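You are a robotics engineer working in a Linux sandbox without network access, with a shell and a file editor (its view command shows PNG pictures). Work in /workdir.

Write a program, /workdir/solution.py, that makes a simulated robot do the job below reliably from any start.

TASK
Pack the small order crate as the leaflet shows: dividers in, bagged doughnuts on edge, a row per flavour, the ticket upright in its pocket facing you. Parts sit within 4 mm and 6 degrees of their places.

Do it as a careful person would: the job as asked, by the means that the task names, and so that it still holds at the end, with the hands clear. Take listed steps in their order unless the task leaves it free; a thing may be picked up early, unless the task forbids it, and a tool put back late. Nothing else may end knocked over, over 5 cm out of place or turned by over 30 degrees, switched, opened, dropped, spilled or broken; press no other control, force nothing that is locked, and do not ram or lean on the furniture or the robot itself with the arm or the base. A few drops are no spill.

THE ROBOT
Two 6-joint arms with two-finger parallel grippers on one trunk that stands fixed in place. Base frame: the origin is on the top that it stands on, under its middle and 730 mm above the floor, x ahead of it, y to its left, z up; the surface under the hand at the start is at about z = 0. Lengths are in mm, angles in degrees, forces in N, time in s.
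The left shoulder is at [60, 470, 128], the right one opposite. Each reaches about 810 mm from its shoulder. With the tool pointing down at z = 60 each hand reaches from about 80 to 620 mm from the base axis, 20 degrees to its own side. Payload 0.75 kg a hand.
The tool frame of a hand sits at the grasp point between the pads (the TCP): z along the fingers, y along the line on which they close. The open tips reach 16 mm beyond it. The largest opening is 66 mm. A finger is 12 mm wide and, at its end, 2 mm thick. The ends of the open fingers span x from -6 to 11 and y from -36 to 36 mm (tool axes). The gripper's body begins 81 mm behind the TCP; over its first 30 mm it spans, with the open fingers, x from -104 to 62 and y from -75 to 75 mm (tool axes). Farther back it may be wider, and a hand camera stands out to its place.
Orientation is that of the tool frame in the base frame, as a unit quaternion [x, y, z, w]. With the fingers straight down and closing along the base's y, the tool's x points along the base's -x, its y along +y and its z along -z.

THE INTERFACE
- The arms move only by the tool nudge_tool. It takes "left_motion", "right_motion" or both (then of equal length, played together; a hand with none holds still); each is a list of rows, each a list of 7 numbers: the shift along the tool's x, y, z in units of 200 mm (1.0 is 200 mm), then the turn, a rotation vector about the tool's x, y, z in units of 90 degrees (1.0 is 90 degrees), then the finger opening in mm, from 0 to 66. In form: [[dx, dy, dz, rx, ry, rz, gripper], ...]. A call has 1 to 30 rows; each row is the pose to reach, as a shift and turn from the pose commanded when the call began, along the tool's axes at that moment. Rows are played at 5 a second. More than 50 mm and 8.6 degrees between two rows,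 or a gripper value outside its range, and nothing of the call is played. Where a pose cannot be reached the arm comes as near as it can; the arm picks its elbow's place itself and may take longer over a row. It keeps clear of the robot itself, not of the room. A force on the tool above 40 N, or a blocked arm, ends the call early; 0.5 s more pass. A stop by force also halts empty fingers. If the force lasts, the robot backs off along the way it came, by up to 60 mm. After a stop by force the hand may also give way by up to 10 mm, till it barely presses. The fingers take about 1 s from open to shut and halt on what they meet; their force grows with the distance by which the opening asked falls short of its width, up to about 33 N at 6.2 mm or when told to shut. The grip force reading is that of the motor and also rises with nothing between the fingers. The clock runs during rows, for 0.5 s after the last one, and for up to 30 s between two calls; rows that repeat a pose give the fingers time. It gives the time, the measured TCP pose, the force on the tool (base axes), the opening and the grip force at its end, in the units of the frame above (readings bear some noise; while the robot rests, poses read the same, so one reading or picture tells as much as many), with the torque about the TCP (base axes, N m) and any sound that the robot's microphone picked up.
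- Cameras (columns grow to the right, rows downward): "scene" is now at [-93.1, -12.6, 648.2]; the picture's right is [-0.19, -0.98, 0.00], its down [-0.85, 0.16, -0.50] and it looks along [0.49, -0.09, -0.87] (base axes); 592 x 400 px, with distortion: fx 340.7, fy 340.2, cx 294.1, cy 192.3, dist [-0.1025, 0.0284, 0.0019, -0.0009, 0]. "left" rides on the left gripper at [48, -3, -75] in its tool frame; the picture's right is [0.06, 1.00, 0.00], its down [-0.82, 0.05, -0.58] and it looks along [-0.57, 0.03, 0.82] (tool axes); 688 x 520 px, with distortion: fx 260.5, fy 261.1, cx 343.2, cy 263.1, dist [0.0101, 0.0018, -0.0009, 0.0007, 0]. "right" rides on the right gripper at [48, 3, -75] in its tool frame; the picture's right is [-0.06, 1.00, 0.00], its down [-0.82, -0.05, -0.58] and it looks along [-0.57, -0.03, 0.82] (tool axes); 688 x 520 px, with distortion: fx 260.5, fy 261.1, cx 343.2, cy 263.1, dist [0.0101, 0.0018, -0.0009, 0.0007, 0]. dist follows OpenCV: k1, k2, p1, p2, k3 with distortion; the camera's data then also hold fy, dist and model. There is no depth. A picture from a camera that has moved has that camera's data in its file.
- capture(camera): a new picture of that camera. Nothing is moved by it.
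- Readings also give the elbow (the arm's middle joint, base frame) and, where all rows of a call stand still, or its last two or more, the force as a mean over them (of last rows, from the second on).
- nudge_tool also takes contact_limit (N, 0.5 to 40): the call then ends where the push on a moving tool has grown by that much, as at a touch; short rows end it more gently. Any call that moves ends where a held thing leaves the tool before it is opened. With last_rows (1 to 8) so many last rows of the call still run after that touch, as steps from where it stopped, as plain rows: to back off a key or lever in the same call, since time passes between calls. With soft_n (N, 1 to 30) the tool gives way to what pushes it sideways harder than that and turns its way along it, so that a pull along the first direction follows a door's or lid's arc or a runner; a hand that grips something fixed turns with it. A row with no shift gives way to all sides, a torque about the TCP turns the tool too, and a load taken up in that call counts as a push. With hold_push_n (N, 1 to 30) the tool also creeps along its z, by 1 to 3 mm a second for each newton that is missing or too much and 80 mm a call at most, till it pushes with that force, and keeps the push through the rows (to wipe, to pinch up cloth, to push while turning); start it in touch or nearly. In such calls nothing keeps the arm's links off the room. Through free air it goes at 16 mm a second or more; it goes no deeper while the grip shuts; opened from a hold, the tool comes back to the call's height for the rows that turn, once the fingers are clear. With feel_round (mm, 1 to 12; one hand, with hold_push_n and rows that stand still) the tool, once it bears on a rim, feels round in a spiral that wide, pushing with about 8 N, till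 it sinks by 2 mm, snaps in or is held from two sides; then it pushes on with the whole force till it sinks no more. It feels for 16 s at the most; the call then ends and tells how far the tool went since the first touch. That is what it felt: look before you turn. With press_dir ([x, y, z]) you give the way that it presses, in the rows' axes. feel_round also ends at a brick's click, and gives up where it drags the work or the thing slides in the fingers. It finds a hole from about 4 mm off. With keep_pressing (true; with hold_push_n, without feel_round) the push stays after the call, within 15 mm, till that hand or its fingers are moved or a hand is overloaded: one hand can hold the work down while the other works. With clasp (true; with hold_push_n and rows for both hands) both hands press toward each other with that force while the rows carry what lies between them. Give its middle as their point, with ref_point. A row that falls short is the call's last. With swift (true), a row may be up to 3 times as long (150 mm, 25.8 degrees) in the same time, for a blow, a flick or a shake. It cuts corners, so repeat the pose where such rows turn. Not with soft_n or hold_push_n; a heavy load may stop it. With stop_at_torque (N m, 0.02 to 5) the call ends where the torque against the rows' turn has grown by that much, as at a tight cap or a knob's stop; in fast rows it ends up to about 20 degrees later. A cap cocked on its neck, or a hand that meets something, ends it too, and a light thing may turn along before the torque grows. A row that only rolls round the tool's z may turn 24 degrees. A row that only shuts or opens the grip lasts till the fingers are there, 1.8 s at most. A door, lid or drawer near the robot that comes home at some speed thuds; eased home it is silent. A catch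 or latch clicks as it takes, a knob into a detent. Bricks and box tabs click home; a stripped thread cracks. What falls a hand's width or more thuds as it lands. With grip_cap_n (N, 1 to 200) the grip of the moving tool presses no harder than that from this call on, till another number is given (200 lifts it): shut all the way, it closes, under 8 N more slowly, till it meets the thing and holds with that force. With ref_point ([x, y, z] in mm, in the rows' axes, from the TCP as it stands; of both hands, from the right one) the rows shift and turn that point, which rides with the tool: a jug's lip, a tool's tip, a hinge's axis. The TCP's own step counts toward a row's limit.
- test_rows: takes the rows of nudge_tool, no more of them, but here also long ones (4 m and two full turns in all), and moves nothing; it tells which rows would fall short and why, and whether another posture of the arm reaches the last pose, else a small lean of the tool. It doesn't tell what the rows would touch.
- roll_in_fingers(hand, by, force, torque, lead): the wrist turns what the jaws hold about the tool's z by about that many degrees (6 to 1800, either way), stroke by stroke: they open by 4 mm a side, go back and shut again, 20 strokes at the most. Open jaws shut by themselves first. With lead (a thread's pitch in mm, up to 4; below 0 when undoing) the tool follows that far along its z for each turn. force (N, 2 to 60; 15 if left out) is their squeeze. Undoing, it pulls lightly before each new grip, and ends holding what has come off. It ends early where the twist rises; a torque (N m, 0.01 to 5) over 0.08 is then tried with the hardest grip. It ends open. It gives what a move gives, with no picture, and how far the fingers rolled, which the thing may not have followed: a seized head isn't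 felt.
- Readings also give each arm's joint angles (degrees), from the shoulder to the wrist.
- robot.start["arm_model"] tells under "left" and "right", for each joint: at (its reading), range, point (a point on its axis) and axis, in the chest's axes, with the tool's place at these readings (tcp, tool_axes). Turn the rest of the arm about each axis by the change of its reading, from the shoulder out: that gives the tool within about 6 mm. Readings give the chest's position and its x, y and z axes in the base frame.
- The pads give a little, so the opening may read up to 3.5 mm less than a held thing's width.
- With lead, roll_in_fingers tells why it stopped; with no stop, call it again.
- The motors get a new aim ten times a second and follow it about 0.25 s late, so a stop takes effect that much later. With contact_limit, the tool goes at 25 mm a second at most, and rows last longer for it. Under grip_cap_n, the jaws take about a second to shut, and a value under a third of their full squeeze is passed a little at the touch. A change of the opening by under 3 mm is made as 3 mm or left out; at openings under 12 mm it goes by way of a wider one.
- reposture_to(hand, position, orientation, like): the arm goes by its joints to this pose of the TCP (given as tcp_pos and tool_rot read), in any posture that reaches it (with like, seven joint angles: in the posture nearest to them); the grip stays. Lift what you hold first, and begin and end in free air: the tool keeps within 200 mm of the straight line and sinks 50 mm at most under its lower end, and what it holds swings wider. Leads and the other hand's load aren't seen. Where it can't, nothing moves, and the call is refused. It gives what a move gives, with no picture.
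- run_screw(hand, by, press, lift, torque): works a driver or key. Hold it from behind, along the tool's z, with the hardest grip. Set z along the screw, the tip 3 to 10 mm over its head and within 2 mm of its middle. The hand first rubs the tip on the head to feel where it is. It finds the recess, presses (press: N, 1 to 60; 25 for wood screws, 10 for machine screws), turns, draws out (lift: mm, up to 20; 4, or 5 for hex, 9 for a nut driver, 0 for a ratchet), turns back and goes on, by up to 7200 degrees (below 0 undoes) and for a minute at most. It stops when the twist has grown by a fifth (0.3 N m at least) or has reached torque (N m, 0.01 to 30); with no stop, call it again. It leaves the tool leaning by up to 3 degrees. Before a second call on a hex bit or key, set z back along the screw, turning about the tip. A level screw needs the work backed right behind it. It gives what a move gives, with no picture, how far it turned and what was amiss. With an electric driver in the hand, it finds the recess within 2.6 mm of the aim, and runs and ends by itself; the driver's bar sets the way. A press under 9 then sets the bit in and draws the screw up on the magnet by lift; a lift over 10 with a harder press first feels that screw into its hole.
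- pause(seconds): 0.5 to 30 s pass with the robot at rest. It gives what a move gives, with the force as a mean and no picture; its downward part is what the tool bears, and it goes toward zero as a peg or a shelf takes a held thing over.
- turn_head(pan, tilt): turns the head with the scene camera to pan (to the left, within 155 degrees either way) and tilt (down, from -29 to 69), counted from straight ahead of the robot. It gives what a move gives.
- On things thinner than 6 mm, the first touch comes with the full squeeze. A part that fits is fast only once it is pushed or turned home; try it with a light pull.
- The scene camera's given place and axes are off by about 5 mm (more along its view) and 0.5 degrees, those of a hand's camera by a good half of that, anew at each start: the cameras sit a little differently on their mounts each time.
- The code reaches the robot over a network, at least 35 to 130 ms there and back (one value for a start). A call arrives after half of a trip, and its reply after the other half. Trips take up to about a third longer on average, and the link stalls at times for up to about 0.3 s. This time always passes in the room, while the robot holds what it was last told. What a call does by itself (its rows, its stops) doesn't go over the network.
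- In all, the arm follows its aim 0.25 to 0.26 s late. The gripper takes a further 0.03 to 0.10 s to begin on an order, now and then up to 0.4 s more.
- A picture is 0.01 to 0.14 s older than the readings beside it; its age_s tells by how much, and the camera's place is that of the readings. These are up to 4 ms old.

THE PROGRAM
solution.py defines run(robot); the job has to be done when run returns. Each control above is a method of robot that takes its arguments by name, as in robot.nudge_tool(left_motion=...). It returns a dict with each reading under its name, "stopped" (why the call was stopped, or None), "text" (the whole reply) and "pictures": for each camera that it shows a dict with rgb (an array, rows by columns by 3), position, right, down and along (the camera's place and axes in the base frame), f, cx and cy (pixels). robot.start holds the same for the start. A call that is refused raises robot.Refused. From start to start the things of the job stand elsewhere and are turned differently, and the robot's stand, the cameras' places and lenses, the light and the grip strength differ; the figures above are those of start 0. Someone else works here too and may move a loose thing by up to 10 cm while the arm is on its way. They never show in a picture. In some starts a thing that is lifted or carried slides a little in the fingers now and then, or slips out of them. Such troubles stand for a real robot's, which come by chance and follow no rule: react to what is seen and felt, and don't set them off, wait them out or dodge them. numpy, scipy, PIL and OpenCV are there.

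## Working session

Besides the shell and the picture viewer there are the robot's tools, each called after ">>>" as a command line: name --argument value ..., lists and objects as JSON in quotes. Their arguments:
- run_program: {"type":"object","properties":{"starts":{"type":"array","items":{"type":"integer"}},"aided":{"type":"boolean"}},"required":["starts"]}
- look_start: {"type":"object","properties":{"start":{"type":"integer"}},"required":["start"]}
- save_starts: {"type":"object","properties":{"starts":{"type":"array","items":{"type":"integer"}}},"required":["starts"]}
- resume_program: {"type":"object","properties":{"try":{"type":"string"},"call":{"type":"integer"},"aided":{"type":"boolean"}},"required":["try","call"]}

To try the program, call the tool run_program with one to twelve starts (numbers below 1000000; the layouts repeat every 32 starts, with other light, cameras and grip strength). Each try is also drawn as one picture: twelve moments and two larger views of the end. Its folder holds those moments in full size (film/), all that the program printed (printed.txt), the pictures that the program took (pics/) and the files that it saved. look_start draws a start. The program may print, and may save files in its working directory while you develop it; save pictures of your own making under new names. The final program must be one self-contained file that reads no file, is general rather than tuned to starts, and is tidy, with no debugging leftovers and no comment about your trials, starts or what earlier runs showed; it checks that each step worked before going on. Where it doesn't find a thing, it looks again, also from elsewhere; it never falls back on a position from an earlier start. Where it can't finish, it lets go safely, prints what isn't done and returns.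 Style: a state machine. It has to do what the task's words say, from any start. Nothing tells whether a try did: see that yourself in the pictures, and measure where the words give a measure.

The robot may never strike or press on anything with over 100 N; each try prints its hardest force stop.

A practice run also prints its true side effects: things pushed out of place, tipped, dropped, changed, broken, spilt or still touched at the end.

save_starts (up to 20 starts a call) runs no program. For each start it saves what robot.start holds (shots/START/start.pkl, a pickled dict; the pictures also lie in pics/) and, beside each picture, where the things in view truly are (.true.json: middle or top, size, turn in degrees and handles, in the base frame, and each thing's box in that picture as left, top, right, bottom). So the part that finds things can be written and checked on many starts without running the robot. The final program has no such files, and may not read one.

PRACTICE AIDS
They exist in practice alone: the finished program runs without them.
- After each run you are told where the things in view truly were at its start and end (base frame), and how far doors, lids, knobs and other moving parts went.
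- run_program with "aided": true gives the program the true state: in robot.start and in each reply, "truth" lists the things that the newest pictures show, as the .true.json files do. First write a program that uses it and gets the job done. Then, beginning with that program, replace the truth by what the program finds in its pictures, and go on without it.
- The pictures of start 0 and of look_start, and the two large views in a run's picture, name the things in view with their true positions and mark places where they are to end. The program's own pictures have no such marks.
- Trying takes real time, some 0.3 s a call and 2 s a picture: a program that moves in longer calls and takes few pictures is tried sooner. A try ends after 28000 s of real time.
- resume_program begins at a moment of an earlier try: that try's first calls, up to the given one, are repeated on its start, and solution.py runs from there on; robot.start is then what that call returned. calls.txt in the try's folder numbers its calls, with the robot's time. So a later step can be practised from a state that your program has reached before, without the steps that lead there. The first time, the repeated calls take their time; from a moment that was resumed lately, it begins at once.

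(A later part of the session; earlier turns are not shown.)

View /workdir/pics/a.png

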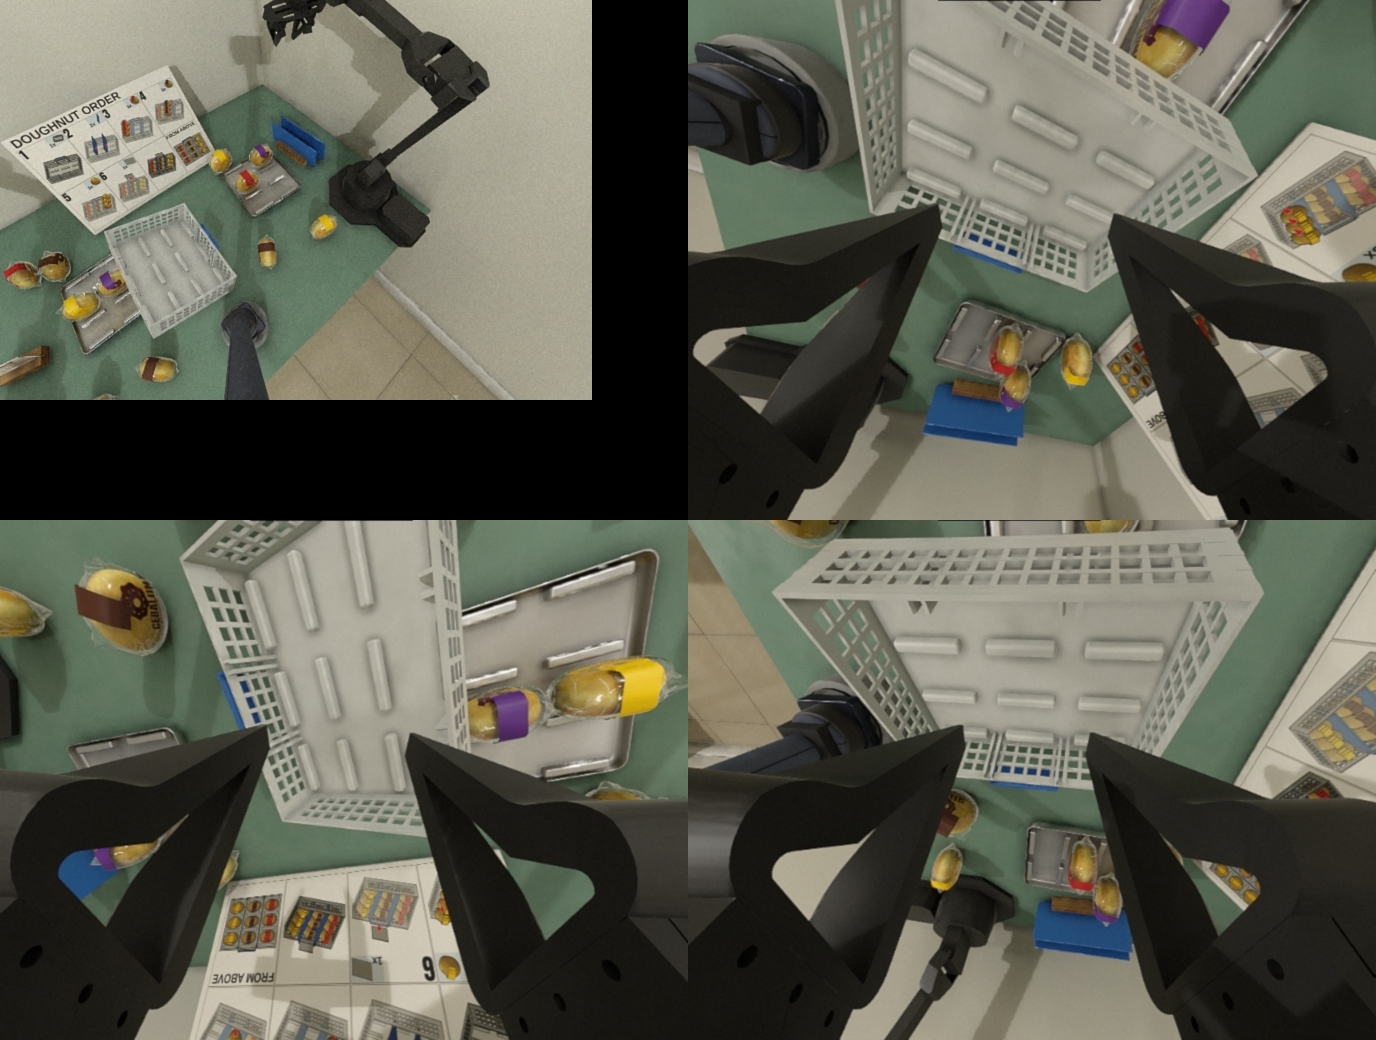

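```bash
cd /workdir && sed -n 281,465p parts/p8_job.py
```

```text
                poses += [found.pose for found in distinct(fits, apart) if all(gap(found.pose, other) > apart for other in poses + avoid)]
        return poses

    def spot_doughnuts(self, before, known):
        """Finds the doughnuts that stand where they stood `before`; one that seems new is only suspected."""
        new = []
        for flavour in FLAVOURS:
            for pose in self.spot(self.wanted(flavour), 35, known, find_doughnuts, flavour):
                same = [old for old in before if old.kind.name == flavour and gap(old.pose, pose) < 18]
                if same or not before or flavour == "blueberry":
                    raised = any(covers(TRAY, tray, pose) for tray in self.trays)
                    self.parts += same[:1] or [Part(KINDS[flavour], upright(pose, 36 + TRAY[0, 2] * raised))]
                else:
                    new.append((flavour, pose[:3, 3]))
        self.suspect([(200 * (flavour not in self.missing()), spot) for flavour, spot in new])

    def suspect(self, leads):
        """Picks the spots to examine, from pairs of a doubt (mm) and a spot, and from whatever looks like a bun."""
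        for view in self.views:
            mark_strays(view, self.doughnuts())
            leads += [(200 if view.camera == "scene" else 400, spot) for spot in blobs(view, "stray", 35, 400, 9000)
                      if self.clutter[tuple(cells_of(spot))] < 140]
        leads = [(doubt + min((norm((spot - trace)[:2]) for trace in self.traces), default=0), spot)
                 for doubt, spot in leads + [(370, trace) for trace in self.traces]]
        ranks = [Fit(frame(spot), None, -doubt - 600 * sum(norm((spot - other)[:2]) < 45 for other in self.cleared), 0) for doubt, spot in leads]
        self.suspects = [rank.pose[:3, 3] for rank in distinct(ranks, 45)[:5]]

    def map_table(self):
        """Finds the loose things in the views, and how high the rest may be."""
        self.views = [self.calibration.correct(view) for view in self.views]
        before, self.parts = self.parts, [part for part in self.parts if part.fallen or self.over_crate(part.pose)]
        known = [part.pose for part in self.parts] + [self.crate.pose @ place.pose for place in self.packed]
        self.trays = self.spot(0, 160, [], find_trays, self.crate.pose)
        self.spot_doughnuts(before, known)
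        count = self.lacking("divider")
        for pose in self.spot(1, 100, [self.crate.pose], find_dividers, count)[:1] if count else []:
            self.parts += [Part(KINDS["divider"], pose @ shift(y=offset)) for offset in divider_offsets(count)]
            if count == 2:
                self.holders["divider"] = DIVIDER_HOLDER, pose
        others = known + [part.pose for part in self.parts] + [pose for name, (_, pose) in self.holders.items() if name != "ticket"]
        for pose in self.spot(1, 42, others, find_tickets)[:1] if self.lacking("ticket") else []:
            self.parts.append(Part(KINDS["ticket"], pose @ turn(2, 180 * (yaw_of(pose) > 0))))
            self.holders["ticket"] = TICKET_BLOCK, pose
        clutter = clutter_of(self.views, self.bodies())
        self.clutter = np.where(self.clutter > TALLEST, self.clutter, np.minimum(clutter, self.clutter)) if before else clutter
        note(self, "map", None, None)

    # ------------------------------------------------------------------ moving

    def go(self, side, joints):
        """Moves an arm through the open, once the other is out of its way."""
        for arm, end in [(other, HOME) for other in self.arms.values() if other.side != side] + [(self.arms[side], joints)]:
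            if abs(arm.posture - end).max() > 0.5:
                arm.travel(self.planner().route(arm.side, arm.posture, end, self.load if arm.side == self.plan.side else NO_LOAD))

    def go_to(self, side, tool):
        self.go(side, self.calibration.joints(side, tool))

    def above(self, tool, rise):
        high = self.planner().above(self.plan.side, tool, rise, self.load)[1]
        if high is None:
            raise Trouble("the place is out of reach")
        return high

    def withdraw(self, rise, way=Z):
        """Goes straight out from between things, then on to the height for carrying."""
        start = frame(35 * way) @ self.calibration.tool(self.plan.side, self.arm.posture)
        self.arm.glide(start, 5, free=False)
        high = self.planner().above(self.plan.side, start, rise - 35 * way[2], self.load)[1]
        self.arm.glide(shift(z=rise - 35 * way[2]) @ start if high is None else high, 12)

    def hover(self, pose):
        """Brings the held part to a pose, ready to go on straight down."""
        for _ in range(3):
            self.arm.settle(pose @ self.grip)
            miss = change_of(inv(pose) @ self.arm.tool @ inv(self.grip))
            if abs(miss[1]) < 0.7 and abs(miss[0]) < 1.1:
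                break
        note(self, "hover", None, miss)

    def find_slot(self, pose):
        """Lowers the held card into its holder."""
        for aim in (pose @ shift(*dither) for dither in DITHER):
            self.arm.glide(aim @ shift(z=40) @ self.grip, 8, free=False)
            self.hover(aim @ shift(z=25))
            if self.arm.lower(aim @ self.grip, 7):
                break
            self.arm.rest()

    def view_of(self, side, middle, distance, tilt, lean, roll):
        """Takes a view of a point with a hand that is, as far as it can be, tilted across its arm and leant along it.

        Close to the arm's foot the hand is turned round, to look back at the point from farther out.
        """
        way = middle - SHOULDERS[side]
        base = frame(middle) @ turn(2, np.arctan2(way[1], way[0]) / RAD)
        turns = [(0, turn(2, roll) @ shift(x=25)), *((4, turn(2, angle) @ shift(x=100)) for angle in (-150, -100, 100, 150))]
        poses = [(cost + ((leant - lean) / 30) ** 2 + 3 * (1 - share), base @ turn(0, tilt * share) @ turn(1, -leant) @ DOWN @ turned @ shift(z=-distance))
                 for cost, turned in turns for leant in range(-20, 65, 5) for share in (1, 0.5, 0)]
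        self.go(side, self.planner().easiest(side, poses))
        return self.look(side)

    def view_crate(self, side, tilt=0, roll=0):
        return self.view_of(side, apply(self.crate.pose, 40 * Z), 190, tilt, 0, roll)

    def nearest_first(self):
        return sorted(SIDES, key=lambda side: gap(frame(SHOULDERS[side]), self.crate.pose))

    # ------------------------------------------------------------------ the states

    def start(self):
        for arm in self.arms.values():
            arm.travel([np.r_[arm.goal[0], TUCKED, arm.goal[5]], HOME])
        return "survey"

    def survey(self):
        if self.clutter is not None:
            self.go(SIDES[0], HOME)
        self.look_around(thoroughly=self.troubles > 2)
        self.spot_crate()
        if not self.calibrated:
            self.clutter = clutter_of(self.views, self.bodies())
            return "calibrate"
        if self.grip is None:
            self.map_table()
        return "choose"

    def calibrate(self):
        """Each hand looks at its fingers and, from three sides, at the crate."""
        pocket = 0
        for side in self.nearest_first():
            sightings = 0
            for tilt, roll, opening in ((0, 0, 66), (14, 50, 41), (-14, -50, 54), (10, -25, 66), (-10, 25, 48)):
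                if sightings < 3:
                    self.arms[side].opening = opening
                    view = self.view_crate(side, tilt, roll)
                    self.see_fingers(view, self.arms[side].width)
                    self.views.append(view)
                    crate = self.see_crate(view, 0.55, 9)
                    if crate is not None:
                        sightings += 1
                        pocket += sum(sign * shown(view, "blue", crate, (0, sign * 101, 71), (30, 1.5, 1)) for sign in (1, -1))
            if sightings < 2:
                raise Trouble(f"the {side} camera does not make out the crate")
        note(self, "pocket", None, pocket)
        self.calibration.state[Calibration.CRATE][2] += 180 * (pocket < 0)
        self.crate.pose, self.calibrated = self.calibration.crate(), True
        self.map_table()
        return "choose"

    def choose(self):
        places, strays = self.open_places(), self.strays()
        self.plans += 1
        if places and self.plans > MOST_PLANS:
            return "give_up"
        if self.grip is not None:
            return self.choose_for_held()
        self.plan = NO_PLAN
        if self.suspects and self.missing():
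            return "examine"
        if strays:
            plan = self.choose_in_crate(strays[0])
        elif not places or self.disturbed and self.packed:
            return "inspect"
        else:
            plan = self.choose_part(places)
            if not self.packed and (plan.cost > HOPELESS or abs(wrap(yaw_of(self.crate.pose) - POCKET_FAR)) > 15):
                plan = self.planner(self.crate).turning(self.crate, self.parts)
        note(self, "plan", None, plan)
        if plan.cost > HOPELESS + 3 * self.troubles:
            raise Trouble("no arm can make the next move")
        self.plan, self.misses = plan, 0
        return "approach"

    def choose_part(self, places):
        """A fallen doughnut comes first, unless it is hard to get at."""
        kind, crate = places[0].kind, self.crate.pose
        parts = [part for part in self.parts if part.kind is kind or part.fallen and self.wanted(part.kind.name)]
        if not parts:
            raise Trouble(f"no {kind.name} is in sight")
        plan = cheapest(self.planner(part).righting(part, crate) for part in parts if part.fallen)
        standing_parts = [part for part in parts if not part.fallen]
        if plan.cost > 4 * RELAY_COST and standing_parts:
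            move = self.planner().next_move(standing_parts, places, crate)
            if move.cost > 6 * RELAY_COST and kind.name in FLAVOURS:
```

```bash
cd /workdir && cat parts/p1_geometry.py parts/p2_kinematics.py; cat build.py
```

```text
"""Packs the small order crate: dividers, three rows of doughnuts, the ticket.

Lengths are in mm and angles in degrees. A pose is a 4x4 matrix, and a small change of
a pose is a 6-vector (shift, rotation vector) in the axes of that pose.
"""
from collections import Counter, namedtuple
from contextlib import suppress
from functools import cached_property
from itertools import product

import cv2
import numpy as np
from scipy.optimize import linear_sum_assignment
from scipy.spatial.transform import Rotation

# ---------------------------------------------------------------------------- geometry

X, Y, Z = np.eye(3)
RAD = np.pi / 180
inv = np.linalg.inv
norm = np.linalg.norm


def frame(position=(0, 0, 0), axes=np.eye(3)):
    pose = np.eye(4)
    pose[:3, :3], pose[:3, 3] = axes, position
    return pose


def shift(x=0.0, y=0.0, z=0.0):
    return frame((x, y, z))


def turn(axis, angle):
    """A turn about the x (0), y (1) or z (2) axis."""
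    pose = np.eye(4)
    i, j = (axis + 1) % 3, (axis + 2) % 3
    pose[i, i] = pose[j, j] = np.cos(angle * RAD)
    pose[j, i] = np.sin(angle * RAD)
    pose[i, j] = -pose[j, i]
    return pose


def standing(x, y, z, yaw):
    return shift(x, y, z) @ turn(2, yaw)


def yaw_of(pose):
    return np.arctan2(pose[1, 0], pose[0, 0]) / RAD


def levelled(pose, like):
    """A pose with the height and the tilt of another."""
    return standing(*pose[:2, 3], like[2, 3], yaw_of(pose @ inv(like))) @ frame(axes=like[:3, :3])


def tilt_of(direction):
    """The angle from straight up."""
    return np.arccos(np.clip(direction[2], -1, 1)) / RAD


def wrap(angle, period=360):
    return (angle + period / 2) % period - period / 2


def apply(pose, points):
    return np.asarray(points, float) @ pose[:3, :3].T + pose[:3, 3]


def moved(change):
    return frame(change[:3], cv2.Rodrigues(np.asarray(change[3:], float) * RAD)[0])


def change_of(pose):
    return np.r_[pose[:3, 3], Rotation.from_matrix(pose[:3, :3]).as_rotvec(degrees=True)]


def between(a, b):
    return change_of(inv(a) @ b)


def carry(pose):
    """The matrix that takes small changes from the axes of `pose` to those it is given in."""
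    axes, matrix = pose[:3, :3], np.zeros((6, 6))
    matrix[:3, :3] = matrix[3:, 3:] = axes
    matrix[:3, 3:] = np.cross(pose[:3, 3], axes.T).T * RAD
    return matrix


def spread(*sigmas):
    return np.diag(np.square(sigmas, dtype=float))


def ramp(value, low, high):
    """0 at `low`, 1 at `high`, clipped beyond."""
    return np.clip((value - low) / (high - low), 0, 1)


def unit(vectors):
    return vectors / (norm(vectors, axis=-1, keepdims=True) + 1e-9)


# ---------------------------------------------------------------------------- the arms' geometry

SIDES = ("left", "right")
SHOULDERS = {"left": np.array([60.0, 470, 128]), "right": np.array([60.0, -470, 128])}
UPPER_ARM, FOREARM, HAND = np.array([59.55, 0, 300]), 300.0, 199.7
JOINT_LOW = np.array([-135, -99, 20, -170, 12, -170])
JOINT_HIGH = np.array([135, 66, 172, 170, 122, 170])
DOWN = turn(1, 180)


def links(side, joints):
    """The frames of the shoulder, the elbow, the wrist and the tool."""
    shoulder = frame(SHOULDERS[side]) @ turn(2, joints[0]) @ turn(1, joints[1])
    elbow = shoulder @ frame(UPPER_ARM) @ turn(1, joints[2])
    wrist = elbow @ shift(z=FOREARM) @ turn(2, joints[3]) @ turn(1, joints[4])
    return shoulder, elbow, wrist, wrist @ turn(2, joints[5]) @ shift(z=HAND)


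def tool_at(side, joints):
    return links(side, joints)[-1]


def joints_at(side, tool):
    """The elbow-up posture for a pose of the tool; the arm is stretched where that is too far."""
    wrist = tool[:3, 3] - HAND * tool[:3, 2] - SHOULDERS[side]
    upper, kink = norm(UPPER_ARM), np.arctan2(UPPER_ARM[0], UPPER_ARM[2])
    bend = np.arccos(np.clip((wrist @ wrist - upper ** 2 - FOREARM ** 2) / (2 * upper * FOREARM), -1, 1))
    lean = np.arctan2(norm(wrist[:2]), wrist[2]) - np.arctan2(FOREARM * np.sin(bend), upper + FOREARM * np.cos(bend))
    waist, shoulder, elbow = np.array([np.arctan2(wrist[1], wrist[0]), lean - kink, bend + kink]) / RAD
    rest = (turn(2, waist) @ turn(1, shoulder + elbow)).T @ tool
    hand = np.arctan2(rest[1, 2], rest[0, 2]), np.arccos(np.clip(rest[2, 2], -1, 1)), np.arctan2(rest[2, 1], -rest[2, 0])
    return np.r_[waist, shoulder, elbow, np.array(hand) / RAD]


def within_limits(joints):
    return bool(((joints > JOINT_LOW) & (joints < JOINT_HIGH)).all())


def reading_of(reply, side):
    return frame(reply[f"{side}_tcp_pos"], Rotation.from_quat(reply[f"{side}_tool_rot"]).as_matrix())


class Calibration:
    """A Kalman filter over what the readings leave out, and over the crate's place.

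    For each arm it holds the error of its foot, of its joints' zeros and of its camera's mount,
    and for the head that of its camera's mount.
    """
    ARM = [1.5, 1.5, 1.5, 0.35, 0.35, 0.1, 1.2, 0.5, 0.7, 3.0, 1.0, 2.5, 2.0, 2.3, 3.3, 0.2, 0.2, 0.2]
    FOOT, ZEROS, MOUNT = slice(0, 6), slice(6, 12), slice(12, 18)
    HEAD, CRATE = slice(36, 42), slice(42, 45)
    UNMODELLED = spread(0.6, 0.6, 0.6, 0.13, 0.13, 0.13)

    def __init__(self, mounts):
        self.mounts = mounts
        self.state = np.zeros(45)
        self.doubt = spread(*self.ARM, *self.ARM, 3.5, 3.5, 7, 0.55, 0.55, 0.5, 1, 1, 1)

    def part(self, side, which):
        return self.state[18 * SIDES.index(side):][which]

    def tool(self, side, joints):
        return moved(self.part(side, self.FOOT)) @ tool_at(side, joints + self.part(side, self.ZEROS))

    def joints(self, side, tool):
        return joints_at(side, inv(moved(self.part(side, self.FOOT))) @ tool) - self.part(side, self.ZEROS)

    def mount(self, side):
        return self.mounts[side] @ moved(self.part(side, self.MOUNT))

    def camera(self, view):
        if view.camera == "scene":
            return view.stated @ moved(self.state[self.HEAD])
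        joints = joints_at(view.camera, view.stated @ inv(self.mounts[view.camera]))
        return self.tool(view.camera, joints) @ self.mount(view.camera)

    def correct(self, view):
        view.pose, view.doubt, _ = self.expect(lambda: self.camera(view), self.UNMODELLED)
        return view

    def crate(self):
        x, y, yaw = self.state[self.CRATE]
        return standing(x, y, 0, yaw)

    def set_crate(self, pose, sigma, sigma_yaw):
        self.state[self.CRATE] = *pose[:2, 3], yaw_of(pose)
        self.doubt[self.CRATE, :] = self.doubt[:, self.CRATE] = 0
        self.loosen_crate(sigma, sigma_yaw)

    def loosen_crate(self, sigma, sigma_yaw):
        self.doubt[self.CRATE, self.CRATE] += spread(sigma, sigma, sigma_yaw)

    def expect(self, model, noise):
        """The pose that `model` gives for the present state, its doubt, and its slopes over the state."""
        pose, slopes = model(), np.zeros((6, len(self.state)))
        for k in range(len(self.state)):
            self.state[k] += 0.01
            slopes[:, k] = between(pose, model()) / 0.01
            self.state[k] -= 0.01
        return pose, slopes @ self.doubt @ slopes.T + noise, slopes

    def learn(self, expected, seen):
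        """Takes in a fit that began from what `expect` gave."""
        pose, doubt, slopes = expected
        gain = self.doubt @ slopes.T @ inv(doubt)
        self.state += gain @ between(pose, seen.pose)
        self.doubt -= gain @ (doubt - seen.doubt) @ gain.T


import glob,sys,re
def source(skip=()):
    return ''.join(open(f).read() for f in sorted(glob.glob('/workdir/parts/p*.py')) if not any(k in f for k in skip))
if __name__=='__main__':
    s=source()
    import ast,collections
    N=[]
    for n in ast.parse(s).body:
        if isinstance(n,(ast.FunctionDef,ast.ClassDef)):
            N.append(n.name)
            if isinstance(n,ast.ClassDef): N+=[n.name+'.'+m.name for m in n.body if isinstance(m,ast.FunctionDef)]
        elif isinstance(n,ast.Assign): N+=[x.id for t in n.targets for x in ast.walk(t) if isinstance(x,ast.Name)]
    D=[k for k,c in collections.Counter(N).items() if c>1]
    assert not D,D
    if sys.argv[1:]:
        s=s.replace('            print(f"Trouble in the state {state}: {trouble}.")\n','')
        s+=''.join(open(f).read() for f in sys.argv[1:])
    else: s=re.sub(r'(?m)^ +note\(.*\n','',s)
    open('/workdir/solution.py','w').write(s.rstrip()+'\n')
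```

```bash
cd /workdir && cat parts/p6_plan.py
```

```text
# ---------------------------------------------------------------------------- the room

TALLEST, LOW = 280, 10


def cells_of(points):
    return np.clip(np.round((points[..., :2] - GRID[0, 0, :2]) / CELL).astype(int), 0, np.array(GRID.shape[:2]) - 1)


def footprint(body, pose):
    return filled(GRID.shape[:2], cells_of(apply(pose, body))[:, ::-1])


def column(x, y, radius, height):
    """A body and its pose."""
    ring = radius * np.array([(np.cos(angle), np.sin(angle), 0) for angle in np.arange(0, 360, 30) * RAD])
    return np.r_[ring, ring + Z * height], shift(x, y)


ROBOT_FEET = [column(0, 0, 58, 15), column(0, 0, 30, 700),
              *(column(x, y, *size) for x, y, _ in SHOULDERS.values() for size in ((115, 25), (80, 175)))]


def clutter_of(views, bodies):
    """How high anything but these bodies can stand on each cell, going by its outline in the views.

    Only cells that were seen bare get 0. Wide things are taken to lean back, as leaflets do, and
    walls to stand just beyond the table, except behind the robot.
    """
    heights = np.full(GRID.shape[:2], TALLEST)
    for view in views:
        known = view["table"] > 0.5
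        if view.camera == "scene":
            known |= grown(grown(view["robot"], -9), 9) > 0
            for corners in (apply(inv(view.pose) @ pose, body) for body, pose in bodies + ROBOT_FEET):
                if corners[:, 2].min() > 30:
                    known |= grown(filled(known.shape, view.pixels(corners)), 5) > 0
        view.maps["known"] = grown(known, -2).astype(np.float32)
        for height in range(0, TALLEST, LOW):
            unsure = heights > height
            clear = view.sample("known" if height else "table", view.project(GRID[unsure] + Z * height)) > 0.5
            heights[unsure] = np.where(clear, height, heights[unsure])
    rows, columns = np.nonzero(grown(grown(heights == 0, -3), 3))
    table, room = np.zeros((2, *heights.shape), bool)
    table[rows.min() + 3:rows.max() - 2, columns.min() + 3:columns.max() - 2] = True
    room[:rows.max() + 5, max(columns.min() - 4, 0):columns.max() + 5] = True
    taken = grown(grown((heights > LOW) & table, -1), 1) > 0
    rank = np.arange(len(heights))[:, None]
    depth = (rank - np.maximum.accumulate(rank * ~taken, 0)) * CELL
    limit = np.where(grown(grown(taken, -10), 14), 30 + 1.5 * depth, 130) * taken
    bridged = cv2.morphologyEx(np.minimum(heights, np.maximum(limit, LOW)).astype(np.float32), cv2.MORPH_CLOSE, np.ones((1, 55)))
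    return np.where(room, bridged * grown(grown(heights > 0, -1), 1), 1000)


class Room:
    """Tells how far balls, given as rows of x, y, z and radius, are from everything that stands about."""

    def __init__(self, clutter, bodies):
        heights = clutter.copy()
        for body, pose in bodies + ROBOT_FEET:
            heights = np.maximum(heights, footprint(body, pose) * apply(pose, body)[:, 2].max())
        self.heights = np.ceil(heights / LOW) * LOW
        self.levels = np.unique(self.heights)
        self.distances = np.stack([signed_distance(self.heights >= level) for level in self.levels], -1)
        bare = GRID[self.heights == 0][:, :2]
        self.table = bare.min(0), bare.max(0)

    def inland(self, points):
        """How far points are from the table's edge."""
        return np.minimum(points[..., :2] - self.table[0], self.table[1] - points[..., :2]).min(-1)

    def clearance(self, balls):
        aside, above = self.distances[tuple(cells_of(balls).T)], balls[:, 2:3] - self.levels
        return (off_edge(aside, above).min(1) - balls[:, 3]).min()


def off_edge(aside, above):
    """The distance from a block, given how far a point is beside it and above it."""
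    return np.where((aside > 0) & (above > 0), np.hypot(aside, above), np.maximum(aside, above))


def signed_distance(mask):
    outside, inside = (cv2.distanceTransform(part.astype(np.uint8), cv2.DIST_L2, 5) for part in (~mask, mask))
    return np.clip(np.where(mask, 0.5 - inside, outside - 0.5), -400, 400) * CELL


def finger_balls(opening):
    return np.array([(PINCH[0], side * (opening / 2 + radius), z, radius) for side in (-1, 1) for z, radius in ((13, 2), (0, 4.5), (-15, 8), (-30, 11))])


GRIPPER_BALLS = np.array([*((x, y, -98, 19) for x in (-13, 16) for y in (-56, -20, 20, 56)),
                          (-85, 0, -102, 22), (-50, 0, -115, 22), (45, 0, -92, 18),
                          *((0, side * y, z, radius) for side in (-1, 1) for y, z, radius in ((48, -68, 16), (40, -42, 11))),
                          (0, 0, -145, 36), (0, 0, -200, 38)], float)
UPPER_ARM_BALLS = np.array([(0, 0, 150, 32), (0, -38, 300, 38), (0, 38, 300, 38)], float)


def balls_at(pose, balls):
    return np.c_[apply(pose, balls[:, :3]), balls[:, 3]]


def balls_of(side, joints, load):
    """The arm as balls; `load` holds more of them, in the tool's axes."""
    shoulder, elbow, wrist, tool = links(side, joints)
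    forearm = np.c_[np.linspace(elbow[:3, 3], wrist[:3, 3], 6)[:-1], np.full(5, 32)]
    return np.r_[balls_at(shoulder, UPPER_ARM_BALLS), forearm, balls_at(tool, np.r_[GRIPPER_BALLS, load])]


def off_foot(side, balls):
    """How far balls are from the space round an arm's foot into which the robot lets no part of the gripper."""
    return (off_edge(norm(balls[:, :2] - SHOULDERS[side][:2], axis=1) - 115, balls[:, 2] - 80) - balls[:, 3]).min()


# ---------------------------------------------------------------------------- the job's parts and their places

PINCH = np.array([5.0, 0, 13])      # where the pads press, in the tool's axes
TIPS = np.array([7.6, 0, 16.5])     # between the ends of the fingers
FACE = turn(0, -90) @ shift(z=DOUGHNUT[-1, 1])
SCOOP_ROLL = 20
SAME, HALF_TURN = np.eye(4), turn(2, 180)
CARRYING_HEIGHT = 103.0             # of a carried part's foot
DROOP = {"crate": 30, "divider": 40}    # how far the long parts may swing down in the fingers
SLACK = 3.0                         # how far a packed part may seem to be from its place
POCKET_FAR = -90                    # the crate's yaw when its pocket is on the far side
OPENINGS = {"scoop": 66, "drag": 20}
NO_LOAD = np.zeros((0, 4))
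ON_RIM = [shift(5 * end, 0, 33) @ turn(1, -23 * end) for end in (-1, 1)]    # a divider in its seat, with one end on the crate's rim

# A hold is a pose of the tool in a part's axes; a `square` one is exact enough for packing. `state` is the state that
# takes it, `held` the tool's pose once it has, and `rest` the way in which the part then stands when it is put down.
Hold = namedtuple("Hold", "tool square cost state held rest")
Kind = namedtuple("Kind", "name body pieces loose_look packed_look held_shape holds turns width opening force")


class Place:
    """Where a part belongs, in the crate's axes, the height at which it enters, and how far aside it shows best."""

    def __init__(self, name, kind, pose, mouth, aside=SAME):
        self.name, self.kind, self.pose, self.mouth, self.aside = name, kind, pose, mouth, aside


def holds_at(pinch, leans, tilts=(0,), turns=(SAME, HALF_TURN), spins=(SAME,)):
    holds = []
    for side, spin, tilt, lean in product(turns, spins, tilts, leans):
        tool = side @ shift(*pinch) @ spin @ turn(0, tilt) @ turn(1, -lean) @ DOWN @ frame(-PINCH)
        holds.append(Hold(tool, tilt == 0, (lean / 35) ** 2 * (1 if lean > 0 else 2) + (tilt / 15) ** 2, "grasp", tool, SAME))
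    return holds


def fallen_holds():
    """Holds on a doughnut that lies anyhow; each quarter turn that it still lacks when put down adds to the cost.

    The fingers cannot span one that lies flat or nearly so. It is scooped, best across its narrow
    edges: one fingertip starts over its far half, the other low in front of it.
    """
    holds = []
    for angle in (0, 90, -90, 180):
        ways = holds_at((0, 0, 14), range(-45, 46, 15), (0, -12, 12))
        for tipped, side, spin in product((0, 15, 30), (SAME, HALF_TURN), (SAME, HALF_TURN)):
            tips = side @ FACE @ shift(0, 14 - tipped / 8, 7) @ turn(0, SCOOP_ROLL + tipped) @ shift(y=-33) @ DOWN @ spin
            ways.append(Hold(tips @ frame(-TIPS), False, 3 + 6 * (abs(angle) == 90), "scoop", side @ DOWN @ spin @ shift(x=-TIPS[0]), SAME))
        rest = turn(1, angle)
        holds += [Hold(rest.T @ way.tool, False, way.cost + abs(angle) / 15, way.state, rest.T @ way.held, rest) for way in ways]
    return holds


def drag_holds():
    """The fingertips over a face of a doughnut, or over an edge, from which it is likely to topple."""
    sides = [(side @ FACE, 3) for side in (SAME, HALF_TURN)] + [(turn(1, angle) @ shift(z=DOUGHNUT[-1, 2]), 18) for angle in (0, 90, -90, 180)]
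    holds = []
    for (side, cost), spin, lean in product(sides, range(0, 360, 45), (0, 20, 35, 48)):
        tool = side @ shift(z=7) @ turn(2, spin) @ turn(1, -lean) @ DOWN @ frame(-TIPS)
        holds.append(Hold(tool, False, cost + lean / 25, "drag", tool, SAME))
    return holds


def far_side(hold):
    """Which way along the tool's y a scoop goes."""
    return -np.sign(hold.tool[1, 1] * hold.tool[1, 2])


def stroke_of(part, hold):
    """The way that a scoop goes; a doughnut that is already tipped needs less of it."""
    tipped = np.arcsin(abs(hold.tool[1, 1])) / RAD - SCOOP_ROLL
    return (32 - tipped / 2) * far_side(hold) * unit((part.pose @ hold.tool)[:3, 1] * (1, 1, 0))


def scooped(hold, width):
    """The tool's pose in a scooped doughnut, which is the more askew the wider the fingers stay."""
    askew = np.interp(width, (41, 55, 58, 64), (0, 35, 35, 47)) * far_side(hold)
    return hold.held @ turn(0, askew) @ shift(z=12 * (abs(askew) < 8))


DOUGHNUT_HOLDS = holds_at((0, 0, 18), (0, 10, 20, 30, -12, -24), (0, -10, 10, -20, 20))
FALLEN_HOLDS, DRAG_HOLDS = fallen_holds(), drag_holds()
CRATE_HOLDS = [*holds_at((0, -95, 45), (0, 15, -15), turns=(SAME,), spins=(SAME, HALF_TURN)),
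               *(hold._replace(cost=hold.cost + 3) for hold in holds_at((123.5, 0, 45), (0, 15, -15), spins=(turn(2, 90), turn(2, -90))))]
KINDS = {kind.name: kind for kind in (
    Kind("crate", box(125, 100, 0, 73), CRATE_PIECES, None, None, None, CRATE_HOLDS, (SAME,), 3, 22, 200),
    Kind("divider", DIVIDER, [DIVIDER], LOOKS["divider"], LOOKS["divider"], held_card_shape(DIVIDER, "blue"),
         holds_at((-47, 0, 16), (0, 10, 20, 30)), (SAME, HALF_TURN), 4, 22, 200),
    Kind("ticket", TICKET, [TICKET], LOOKS["ticket in block"], LOOKS["ticket"], held_card_shape(TICKET, "paper"),
         holds_at((-8, 0, 12), range(0, 60, 5)), (SAME,), 2, 22, 200),
    *(Kind(name, DOUGHNUT, DOUGHNUT_PIECES, LOOKS[name], LOOKS[name], LOOKS[name].shape,
           DOUGHNUT_HOLDS, (SAME, HALF_TURN), 41, 56, 4) for name in FLAVOURS))}

# The leaflet's steps in order, each with its places in the crate's axes.
STEPS = [[Place(f"the {name} divider", KINDS["divider"], standing(x, 0, 41.3, 90), 69, shift(x=x / 2))
          for name, x in (("left", -SLOT_X), ("right", SLOT_X))],
         *([Place(f"the {name} {flavour} doughnut", KINDS[flavour], standing(x, y, 39.3, 0), 79)
            for name, y in (("near", -57), ("middle", 0), ("far", 57))] for flavour, x in zip(FLAVOURS, (-83, 0, 83))),
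         [Place("the ticket", KINDS["ticket"], standing(0, 99, 79, 0), 73, shift(y=16))]]
PLACES = [place for step in STEPS for place in step]


class Part:
    """A thing that is yet to be put in its place."""

    def __init__(self, kind, pose):
        self.kind, self.pose = kind, pose

    @property
    def fallen(self):
        return self.kind.name in FLAVOURS and self.pose[2, 2] < 0.999

    @property
    def foot(self):
        """The height of a doughnut's lowest point."""
        return apply(self.pose, 1.07 * BUN)[:, 2].min()


def places_of(kind):
    return [place for place in PLACES if place.kind is kind]


def load_of(kind, tool):
    """A part as balls in the tool's axes, where `tool` is the tool's pose in the part's."""
    low, high = kind.body.min(0), kind.body.max(0)
    radius = (high[2] - low[2]) / 2
    spans = [np.linspace(-half, half, int(half / radius) + 1 + (half > 0)) for half in np.maximum(high[:2] - 0.9 * radius, 0)]
    centres = apply(inv(tool), list(product(*spans, [low[2] + radius])))
    return np.c_[centres, np.full(len(centres), radius)]


def on_rim(sights):
    """The pose in its seat of a divider that rests on the rim with one end, or None; from above, only its ends tell."""
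    weight, fits = inv(spread(2, 3, 2, 1, 1, 3)), []
    for seed in (SAME, *ON_RIM):
        rough = track(sights, divider_shape, seed, seed, weight, (7, 5, 3, 2, 2))
        fits.append(track(sights, KINDS["divider"].held_shape, rough.pose, seed, weight, (5, 3, 2, 2)))
    best = max(fits, key=lambda f: f.score)
    return best.pose if best is not fits[0] and best.share > 0.2 else None


def misfit(sights, kind, guess):
    """The pose of a packed part in its seat, from several sights of the seat; the ticket may have jammed aslant."""
    doubt, seeds = on_table(8, 12), [guess @ turn(2, angle) for angle in (0, -6, 6)]
    if kind.name == "ticket":
        doubt, seeds = spread(8, 4, 6, 2, 20, 4), seeds + [turn(1, angle) @ shift(z=min(abs(angle) / 2, 12)) for angle in range(-64, 65, 4)]
    return max((track(sights, kind.packed_look.shape, seed, SAME, inv(doubt), (7, 5, 3, 2, 2)) for seed in seeds), key=lambda f: f.score).pose


def off_seat(kind, miss):
    """Whether a part that misses its place by so much must be seated anew; a card is in its slots or well beside them."""
    if kind.name in FLAVOURS:
        return norm(miss[:2]) > SLACK or abs(miss[5]) > 4.2
    return abs(miss[1]) + abs(miss[5]) * RAD * kind.body[-1, 0] > 6 or miss[2] > SLACK or abs(miss[4]) > 5


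def aslant(kind, angle):
    """A part tipped along its length, with the middle of its foot over the same spot and its lower end as high as before."""
    half_length, _, half_height = kind.body[-1]
    return shift(z=half_length * np.sin(abs(angle) * RAD) - half_height) @ turn(1, angle) @ shift(z=half_height)


def rise_of(kind, pose):
    """How far a part must go up to be carried over the others."""
    return max(CARRYING_HEIGHT - pose[2, 3] - kind.body[:, 2].min() + DROOP.get(kind.name, 0), 45)


# ---------------------------------------------------------------------------- planning

# `goal` is where the part is put; without a `place`, that is a stop on the table.
Plan = namedtuple("Plan", "cost side part hold goal place")
NO_PLAN = Plan(np.inf, None, None, None, None, None)
RELAY_COST, HOPELESS = 3.0, 40.0
HOME = np.array([0.0, -20, 95, 0, 75, 0])


def cheapest(plans):
    return min(plans, key=lambda plan: plan.cost, default=NO_PLAN)


class Planner:
    """Weighs the ways to move a part by how near they come to things and to the joints' ends.

    `failures` lists the arm, the tool's pose and the added cost for each taking up or putting down that has failed.
    """

    def __init__(self, calibration, room, failures):
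        self.calibration, self.room, self.failures = calibration, room, failures

    def strain(self, side, joints, load=NO_LOAD):
        slack = np.minimum(joints - JOINT_LOW, JOINT_HIGH - joints)
        if slack.min() < 0:
            return np.inf
        clearance = self.room.clearance(balls_of(side, joints + self.calibration.part(side, Calibration.ZEROS), load))
        return 2 * (ramp(slack, 14, 0) ** 2).sum() + (max(15 - clearance, 0) / 7) ** 2

    def strain_at(self, side, tool, load=NO_LOAD):
        return self.strain(side, self.calibration.joints(side, tool), load)

    def above(self, side, tool, rise, load=NO_LOAD):
        """The cost and the pose of the tool that much higher, tipped along the arm if that is easier."""
        high, best = shift(z=rise) @ tool, (np.inf, None)
        across = unit(np.cross(high[:3, 3] - SHOULDERS[side], Z))
        for tip in (0, 10, -10, 20, -20, 30):
            if best[0] > (tip / 20) ** 2:
                tipped = high @ moved(np.r_[0, 0, 0, tip * across @ high[:3, :3]])
                best = min(best, ((tip / 20) ** 2 + self.strain_at(side, tipped, load), tipped), key=lambda pair: pair[0])
        return best

    def on_table(self, side, kind, pose, grip):
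        """The cost of taking a part up, or putting it down, outside the crate."""
        tool = pose @ grip
        cost = 0
        for height in (0, 50):
            cost = max(cost, self.strain_at(side, shift(z=height) @ tool))
            if cost > HOPELESS:
                return np.inf
        return cost + self.distrust(side, tool) + self.above(side, tool, rise_of(kind, pose), load_of(kind, grip))[0]

    def in_crate(self, side, kind, pose, hold):
        tool = pose @ hold.tool
        cost = self.strain_at(side, shift(z=rise_of(kind, pose)) @ tool, load_of(kind, hold.tool))
        return cost if cost > HOPELESS else cost + self.strain_at(side, tool)

    def squeeze(self, tool, opening, floor):
        """The cost of what stands so far above a floor that it is in the fingers' way, or between them."""
        fingers = balls_at(tool, finger_balls(opening))
        span = np.linspace(fingers[0], fingers[len(fingers) // 2], 20) * (1, 1, 1, 0)
        fingers[:, 2], span[:, 2] = np.maximum(fingers[:, 2], floor + 16), np.maximum(span[:, 2], floor + 45)
        return (max(3 - self.room.clearance(fingers), 0) / 2) ** 2 + 25 * (self.room.clearance(span) < 0)

    def distrust(self, side, tool):
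        return sum(cost for other, failed, cost in self.failures if other == side and (abs(tool - failed) < (0.14, 0.14, 0.14, 15)).all())

    def taking(self, side, part, hold):
        """A plan with no goal yet.

        A scoop needs room ahead, and close to the arm's foot it does not press well. A drag may upset what lies below.
        """
        tool = part.pose @ hold.tool
        cost = hold.cost
        if part.fallen or hold.state == "drag":
            steepness = tilt_of(-tool[:3, 2])
            cost += 15 * (hold.state == "drag" and part.foot > 50)
            cost += (steepness / 40) ** 2 + self.squeeze(tool, OPENINGS.get(hold.state, 46), part.foot) if steepness < 55 else np.inf
        if hold.state == "scoop" and cost < HOPELESS:
            roll, stroke = np.arcsin(far_side(hold) * tool[2, 1]) / RAD, stroke_of(part, hold)
            ahead = part.pose[:3, 3] + 38 * unit(stroke) + 25 * Z
            cost += ((roll - SCOOP_ROLL) / 9) ** 2 + 3 * ramp(self.room.clearance(np.r_[ahead, 28][None]), 0, -25)
            cost += 8 * ramp(gap(part.pose, frame(SHOULDERS[side])), 230, 160) + 20 * ramp(self.room.inland(ahead), 45, 0)
            cost += self.on_table(side, part.kind, frame(stroke) @ part.pose, hold.tool) / 2 if cost < HOPELESS else 0
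        if gap(tool, frame(SHOULDERS[side])) < 220 and cost < HOPELESS:
            read = tool_at(side, self.calibration.joints(side, tool))
            gripper = np.r_[GRIPPER_BALLS, finger_balls(OPENINGS.get(hold.state, part.kind.opening))]
            cost += HOPELESS * ramp(off_foot(side, balls_at(read, gripper)), 1, -12) ** 2
        return Plan(cost + self.on_table(side, part.kind, part.pose, hold.tool) if cost < HOPELESS else np.inf, side, part, hold, None, None)

    def takings(self, part, holds):
        plans = (self.taking(side, part, hold) for side, hold in product(SIDES, holds))
        return [plan for plan in plans if plan.cost < HOPELESS]

    def square_takings(self, part):
        return self.takings(part, [hold for hold in part.kind.holds if hold.square])

    def packing(self, takings, place, crate):
        """The best of these takings carried on into a place."""
        goals = [crate @ place.pose @ side for side in place.kind.turns]
        return cheapest(plan._replace(cost=plan.cost + self.in_crate(plan.side, place.kind, goal, plan.hold), goal=goal, place=place)
                        for plan in takings for goal in goals)

    def setting_down(self, plan, pose):
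        return cheapest(plan._replace(cost=plan.cost + self.on_table(plan.side, plan.part.kind, goal, plan.hold.held), goal=goal)
                        for goal in (pose @ side @ plan.hold.rest for side in plan.part.kind.turns))

    def onward(self, side, stop, place, crate):
        """The best next move of an arm with a doughnut at a stop."""
        if stop.fallen:
            return cheapest(self.taking(side, stop, hold) for hold in FALLEN_HOLDS if hold.state == "grasp")
        return self.packing([way for way in self.square_takings(stop) if way.side == side], place, crate)

    def relay(self, takings, place, crate):
        """The best of these takings carried on to where an arm can take the part to its place."""
        firsts = [plan for side in SIDES for plan in sorted((plan for plan in takings if plan.side == side), key=lambda plan: plan.cost)[:2]]
        space = signed_distance(self.room.heights > 0)[::6, ::6].ravel()
        spots, plans = GRID[::6, ::6].reshape(-1, 3), []
        for first, second in product(firsts, SIDES):
            stretch = sum(((norm((spots - SHOULDERS[side])[:, :2], axis=1) - 380) / 150) ** 4 for side in (first.side, second))
            carried = norm(spots - first.part.pose[:3, 3], axis=1) / (1000 if first.hold.state == "grasp" else 200)
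            risk = ramp(space, 90, 50) + 2 * ramp(self.room.inland(spots), 200, 50) + carried
            rank = np.where(space > 50, stretch + 3 * risk, np.inf)
            for k, yaw in product(np.argsort(rank)[:4], (0, 45, 90, 135)):
                plan = self.setting_down(first, standing(*spots[k, :2], 36, yaw)) if rank[k] < np.inf else NO_PLAN
                if plan.cost + risk[k] < cheapest(plans).cost:
                    plans.append(plan._replace(cost=plan.cost + risk[k] + self.onward(second, Part(place.kind, plan.goal), place, crate).cost))
        return cheapest(plans)

    def clearing(self, part, crate):
        """The best way to put a standing doughnut somewhere else."""
        return self.relay(self.takings(part, DOUGHNUT_HOLDS), places_of(part.kind)[0], crate)

    def next_move(self, parts, places, crate):
        """The easiest move of the best pairing of parts and places."""
        takings = [self.square_takings(part) for part in parts]
        plans = [[self.packing(ways, place, crate) for place in places] for ways in takings]
        costs = np.array([[min(plan.cost, HOPELESS, 2 * RELAY_COST + cheapest(ways).cost) for plan in row]
                          for ways, row in zip(takings, plans)])
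        i, j = min(zip(*linear_sum_assignment(costs)), key=lambda pair: plans[pair[0]][pair[1]].cost)
        if plans[i][j].cost > RELAY_COST and places[j].kind.name in FLAVOURS:
            relay = self.relay(self.takings(parts[i], DOUGHNUT_HOLDS), places[j], crate)
            if relay.cost + RELAY_COST < plans[i][j].cost:
                return relay
        return plans[i][j]

    def dragging(self, part, lifts):
        """The best way to slide a doughnut to where it can be taken, or else into easier reach, if that beats these takings."""
        on_top = [hold for hold in DRAG_HOLDS if part.pose[2, :3] @ apply(hold.tool, TIPS) > 22]
        first, bound = cheapest(self.takings(part, on_top)), cheapest(lifts).cost
        space = signed_distance(self.room.heights > part.foot + LOW + 2)
        rim = apply(part.pose, list(product(np.linspace(-33, 33, 5), (-16, 16), np.linspace(-33, 33, 5))))
        least = np.clip(space[tuple(cells_of(rim).T)].min() - 2, 0, 4)
        holds = [hold for hold in (FALLEN_HOLDS if part.fallen else DOUGHNUT_HOLDS) if (part.pose @ hold.tool)[2, 2] < -0.9]
        plans = []
        for angle in range(0, 360 * (first.cost < min(bound, HOPELESS)), 30):
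            for length in range(20, 150, 20):
                step = turn(2, angle) @ shift(x=length) @ turn(2, -angle)
                goal = step @ part.pose
                off_table = self.room.inland(goal[:3, 3]) < min(60, self.room.inland(part.pose[:3, 3]))
                if off_table or space[tuple(cells_of(apply(step, rim)).T)].min() < least:
                    break
                stretch = abs(gap(goal, frame(SHOULDERS[first.side])) - 380)
                onward = min(cheapest(self.takings(Part(part.kind, goal), holds)).cost, 18 + stretch / 25)
                cost = first.cost + length / 60 + self.on_table(first.side, part.kind, goal, first.hold.tool) + onward
                plans.append(first._replace(cost=cost, goal=goal))
        return cheapest(plan for plan in plans if plan.cost < bound)

    def righting(self, part, crate):
        """The best next move toward standing a fallen doughnut up."""
        lifts = self.takings(part, FALLEN_HOLDS)
        drag = self.dragging(part, lifts)
        return drag if drag.side else self.relay(lifts, places_of(part.kind)[0], crate)

    def freeing(self, part):
        """The best way to get a standing doughnut out of a corner."""
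        return self.dragging(part, self.takings(part, DOUGHNUT_HOLDS))

    def turning(self, crate, parts):
        """The best way to put the crate, with its pocket on the far side, on a bare spot to which the cards can be carried."""
        hidden = footprint(crate.kind.body, crate.pose) | footprint(crate.kind.body, shift(x=35) @ crate.pose)
        bare = self.room.heights <= LOW * grown(hidden, 3)
        spots = {}
        for yaw in (POCKET_FAR, POCKET_FAR - 7, POCKET_FAR + 7):
            outline_cells = footprint(crate.kind.body, standing(*GRID[30, 30], yaw))[:61, :61].astype(np.uint8)
            space = cv2.erode(signed_distance(~bare), outline_cells)[::2, ::2]
            rank = 7 * ramp(space, 25, 0) ** 2 + (norm(GRID[::2, ::2] - (250, -40, 0), axis=-1) / 150) ** 2 + abs(yaw - POCKET_FAR) / 10
            spots.update({(*spot, yaw): cost for spot, cost in zip(GRID[::2, ::2][rank < 7], rank[rank < 7])})
        takings, plans = self.square_takings(crate), {}
        cards = {place: [way for part in parts if part.kind is place.kind for way in self.square_takings(part)] for place in STEPS[0] + STEPS[-1]}
        for spot in sorted(spots, key=spots.get):
            if len(plans) < 25 and all(norm(np.subtract(spot, other)) > 25 for other in plans):
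                plan = cheapest(self.setting_down(way, standing(*spot)) for way in takings)
                onward = sum(min(self.packing(ways, place, standing(*spot)).cost, 25) for place, ways in cards.items() if ways)
                plans[spot] = plan._replace(cost=plan.cost + onward + spots[spot])
        return cheapest(plans.values())

    def strains(self, side, postures, load=NO_LOAD):
        """The strains on the way through these postures."""
        stages = [np.linspace(a, b, int(abs(b - a).max() / 5) + 2)[1:] for a, b in zip(postures, postures[1:])]
        return np.array([self.strain(side, joints, load) for joints in np.concatenate(stages)])

    def cut_off(self, side, joints):
        """Whether the arm would meet something on its way to a posture."""
        strains = self.strains(side, [HOME, *self.route(side, HOME, joints)])
        return strains.max() > strains[-1] + 5

    def easiest(self, side, choices):
        """Of pairs of a cost and a pose of the tool, the posture that is cheapest and has a clear way to it."""
        best = (np.inf, HOME)
        for cost, tool in sorted(choices, key=lambda pair: pair[0]):
            joints = self.calibration.joints(side, tool)
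            if cost < best[0] and cost + self.strain(side, joints) < best[0]:
                best = min(best, (cost + self.strains(side, [HOME, joints]).max(), joints), key=lambda pair: pair[0])
        return best[1]

    def route(self, side, start, end, load=NO_LOAD):
        """The postures through which to go from one to another."""
        def detours(joints):
            lifted = self.calibration.joints(side, shift(z=60) @ self.calibration.tool(side, joints))
            tucked = [np.array([joints[0], *middle, joints[5]]) for middle in ((-10, 90, 0, 100), (12, 68, 0, 100))]
            return [[], [lifted], [tucked[0]], [tucked[1]], [lifted, tucked[0]], [np.r_[0, joints[1:]]], [HOME]]

        def cost(postures):
            return (0.02 + self.strains(side, [start, *postures], load)[:-1]).sum()

        best = (cost([end]), [end])
        for first, last in product(detours(start), detours(end)):
            if best[0] > 1 + 0.004 * abs(end - start).max():
                best = min(best, (cost(first + last[::-1] + [end]), first + last[::-1] + [end]), key=lambda pair: pair[0])
        return best[1]
```

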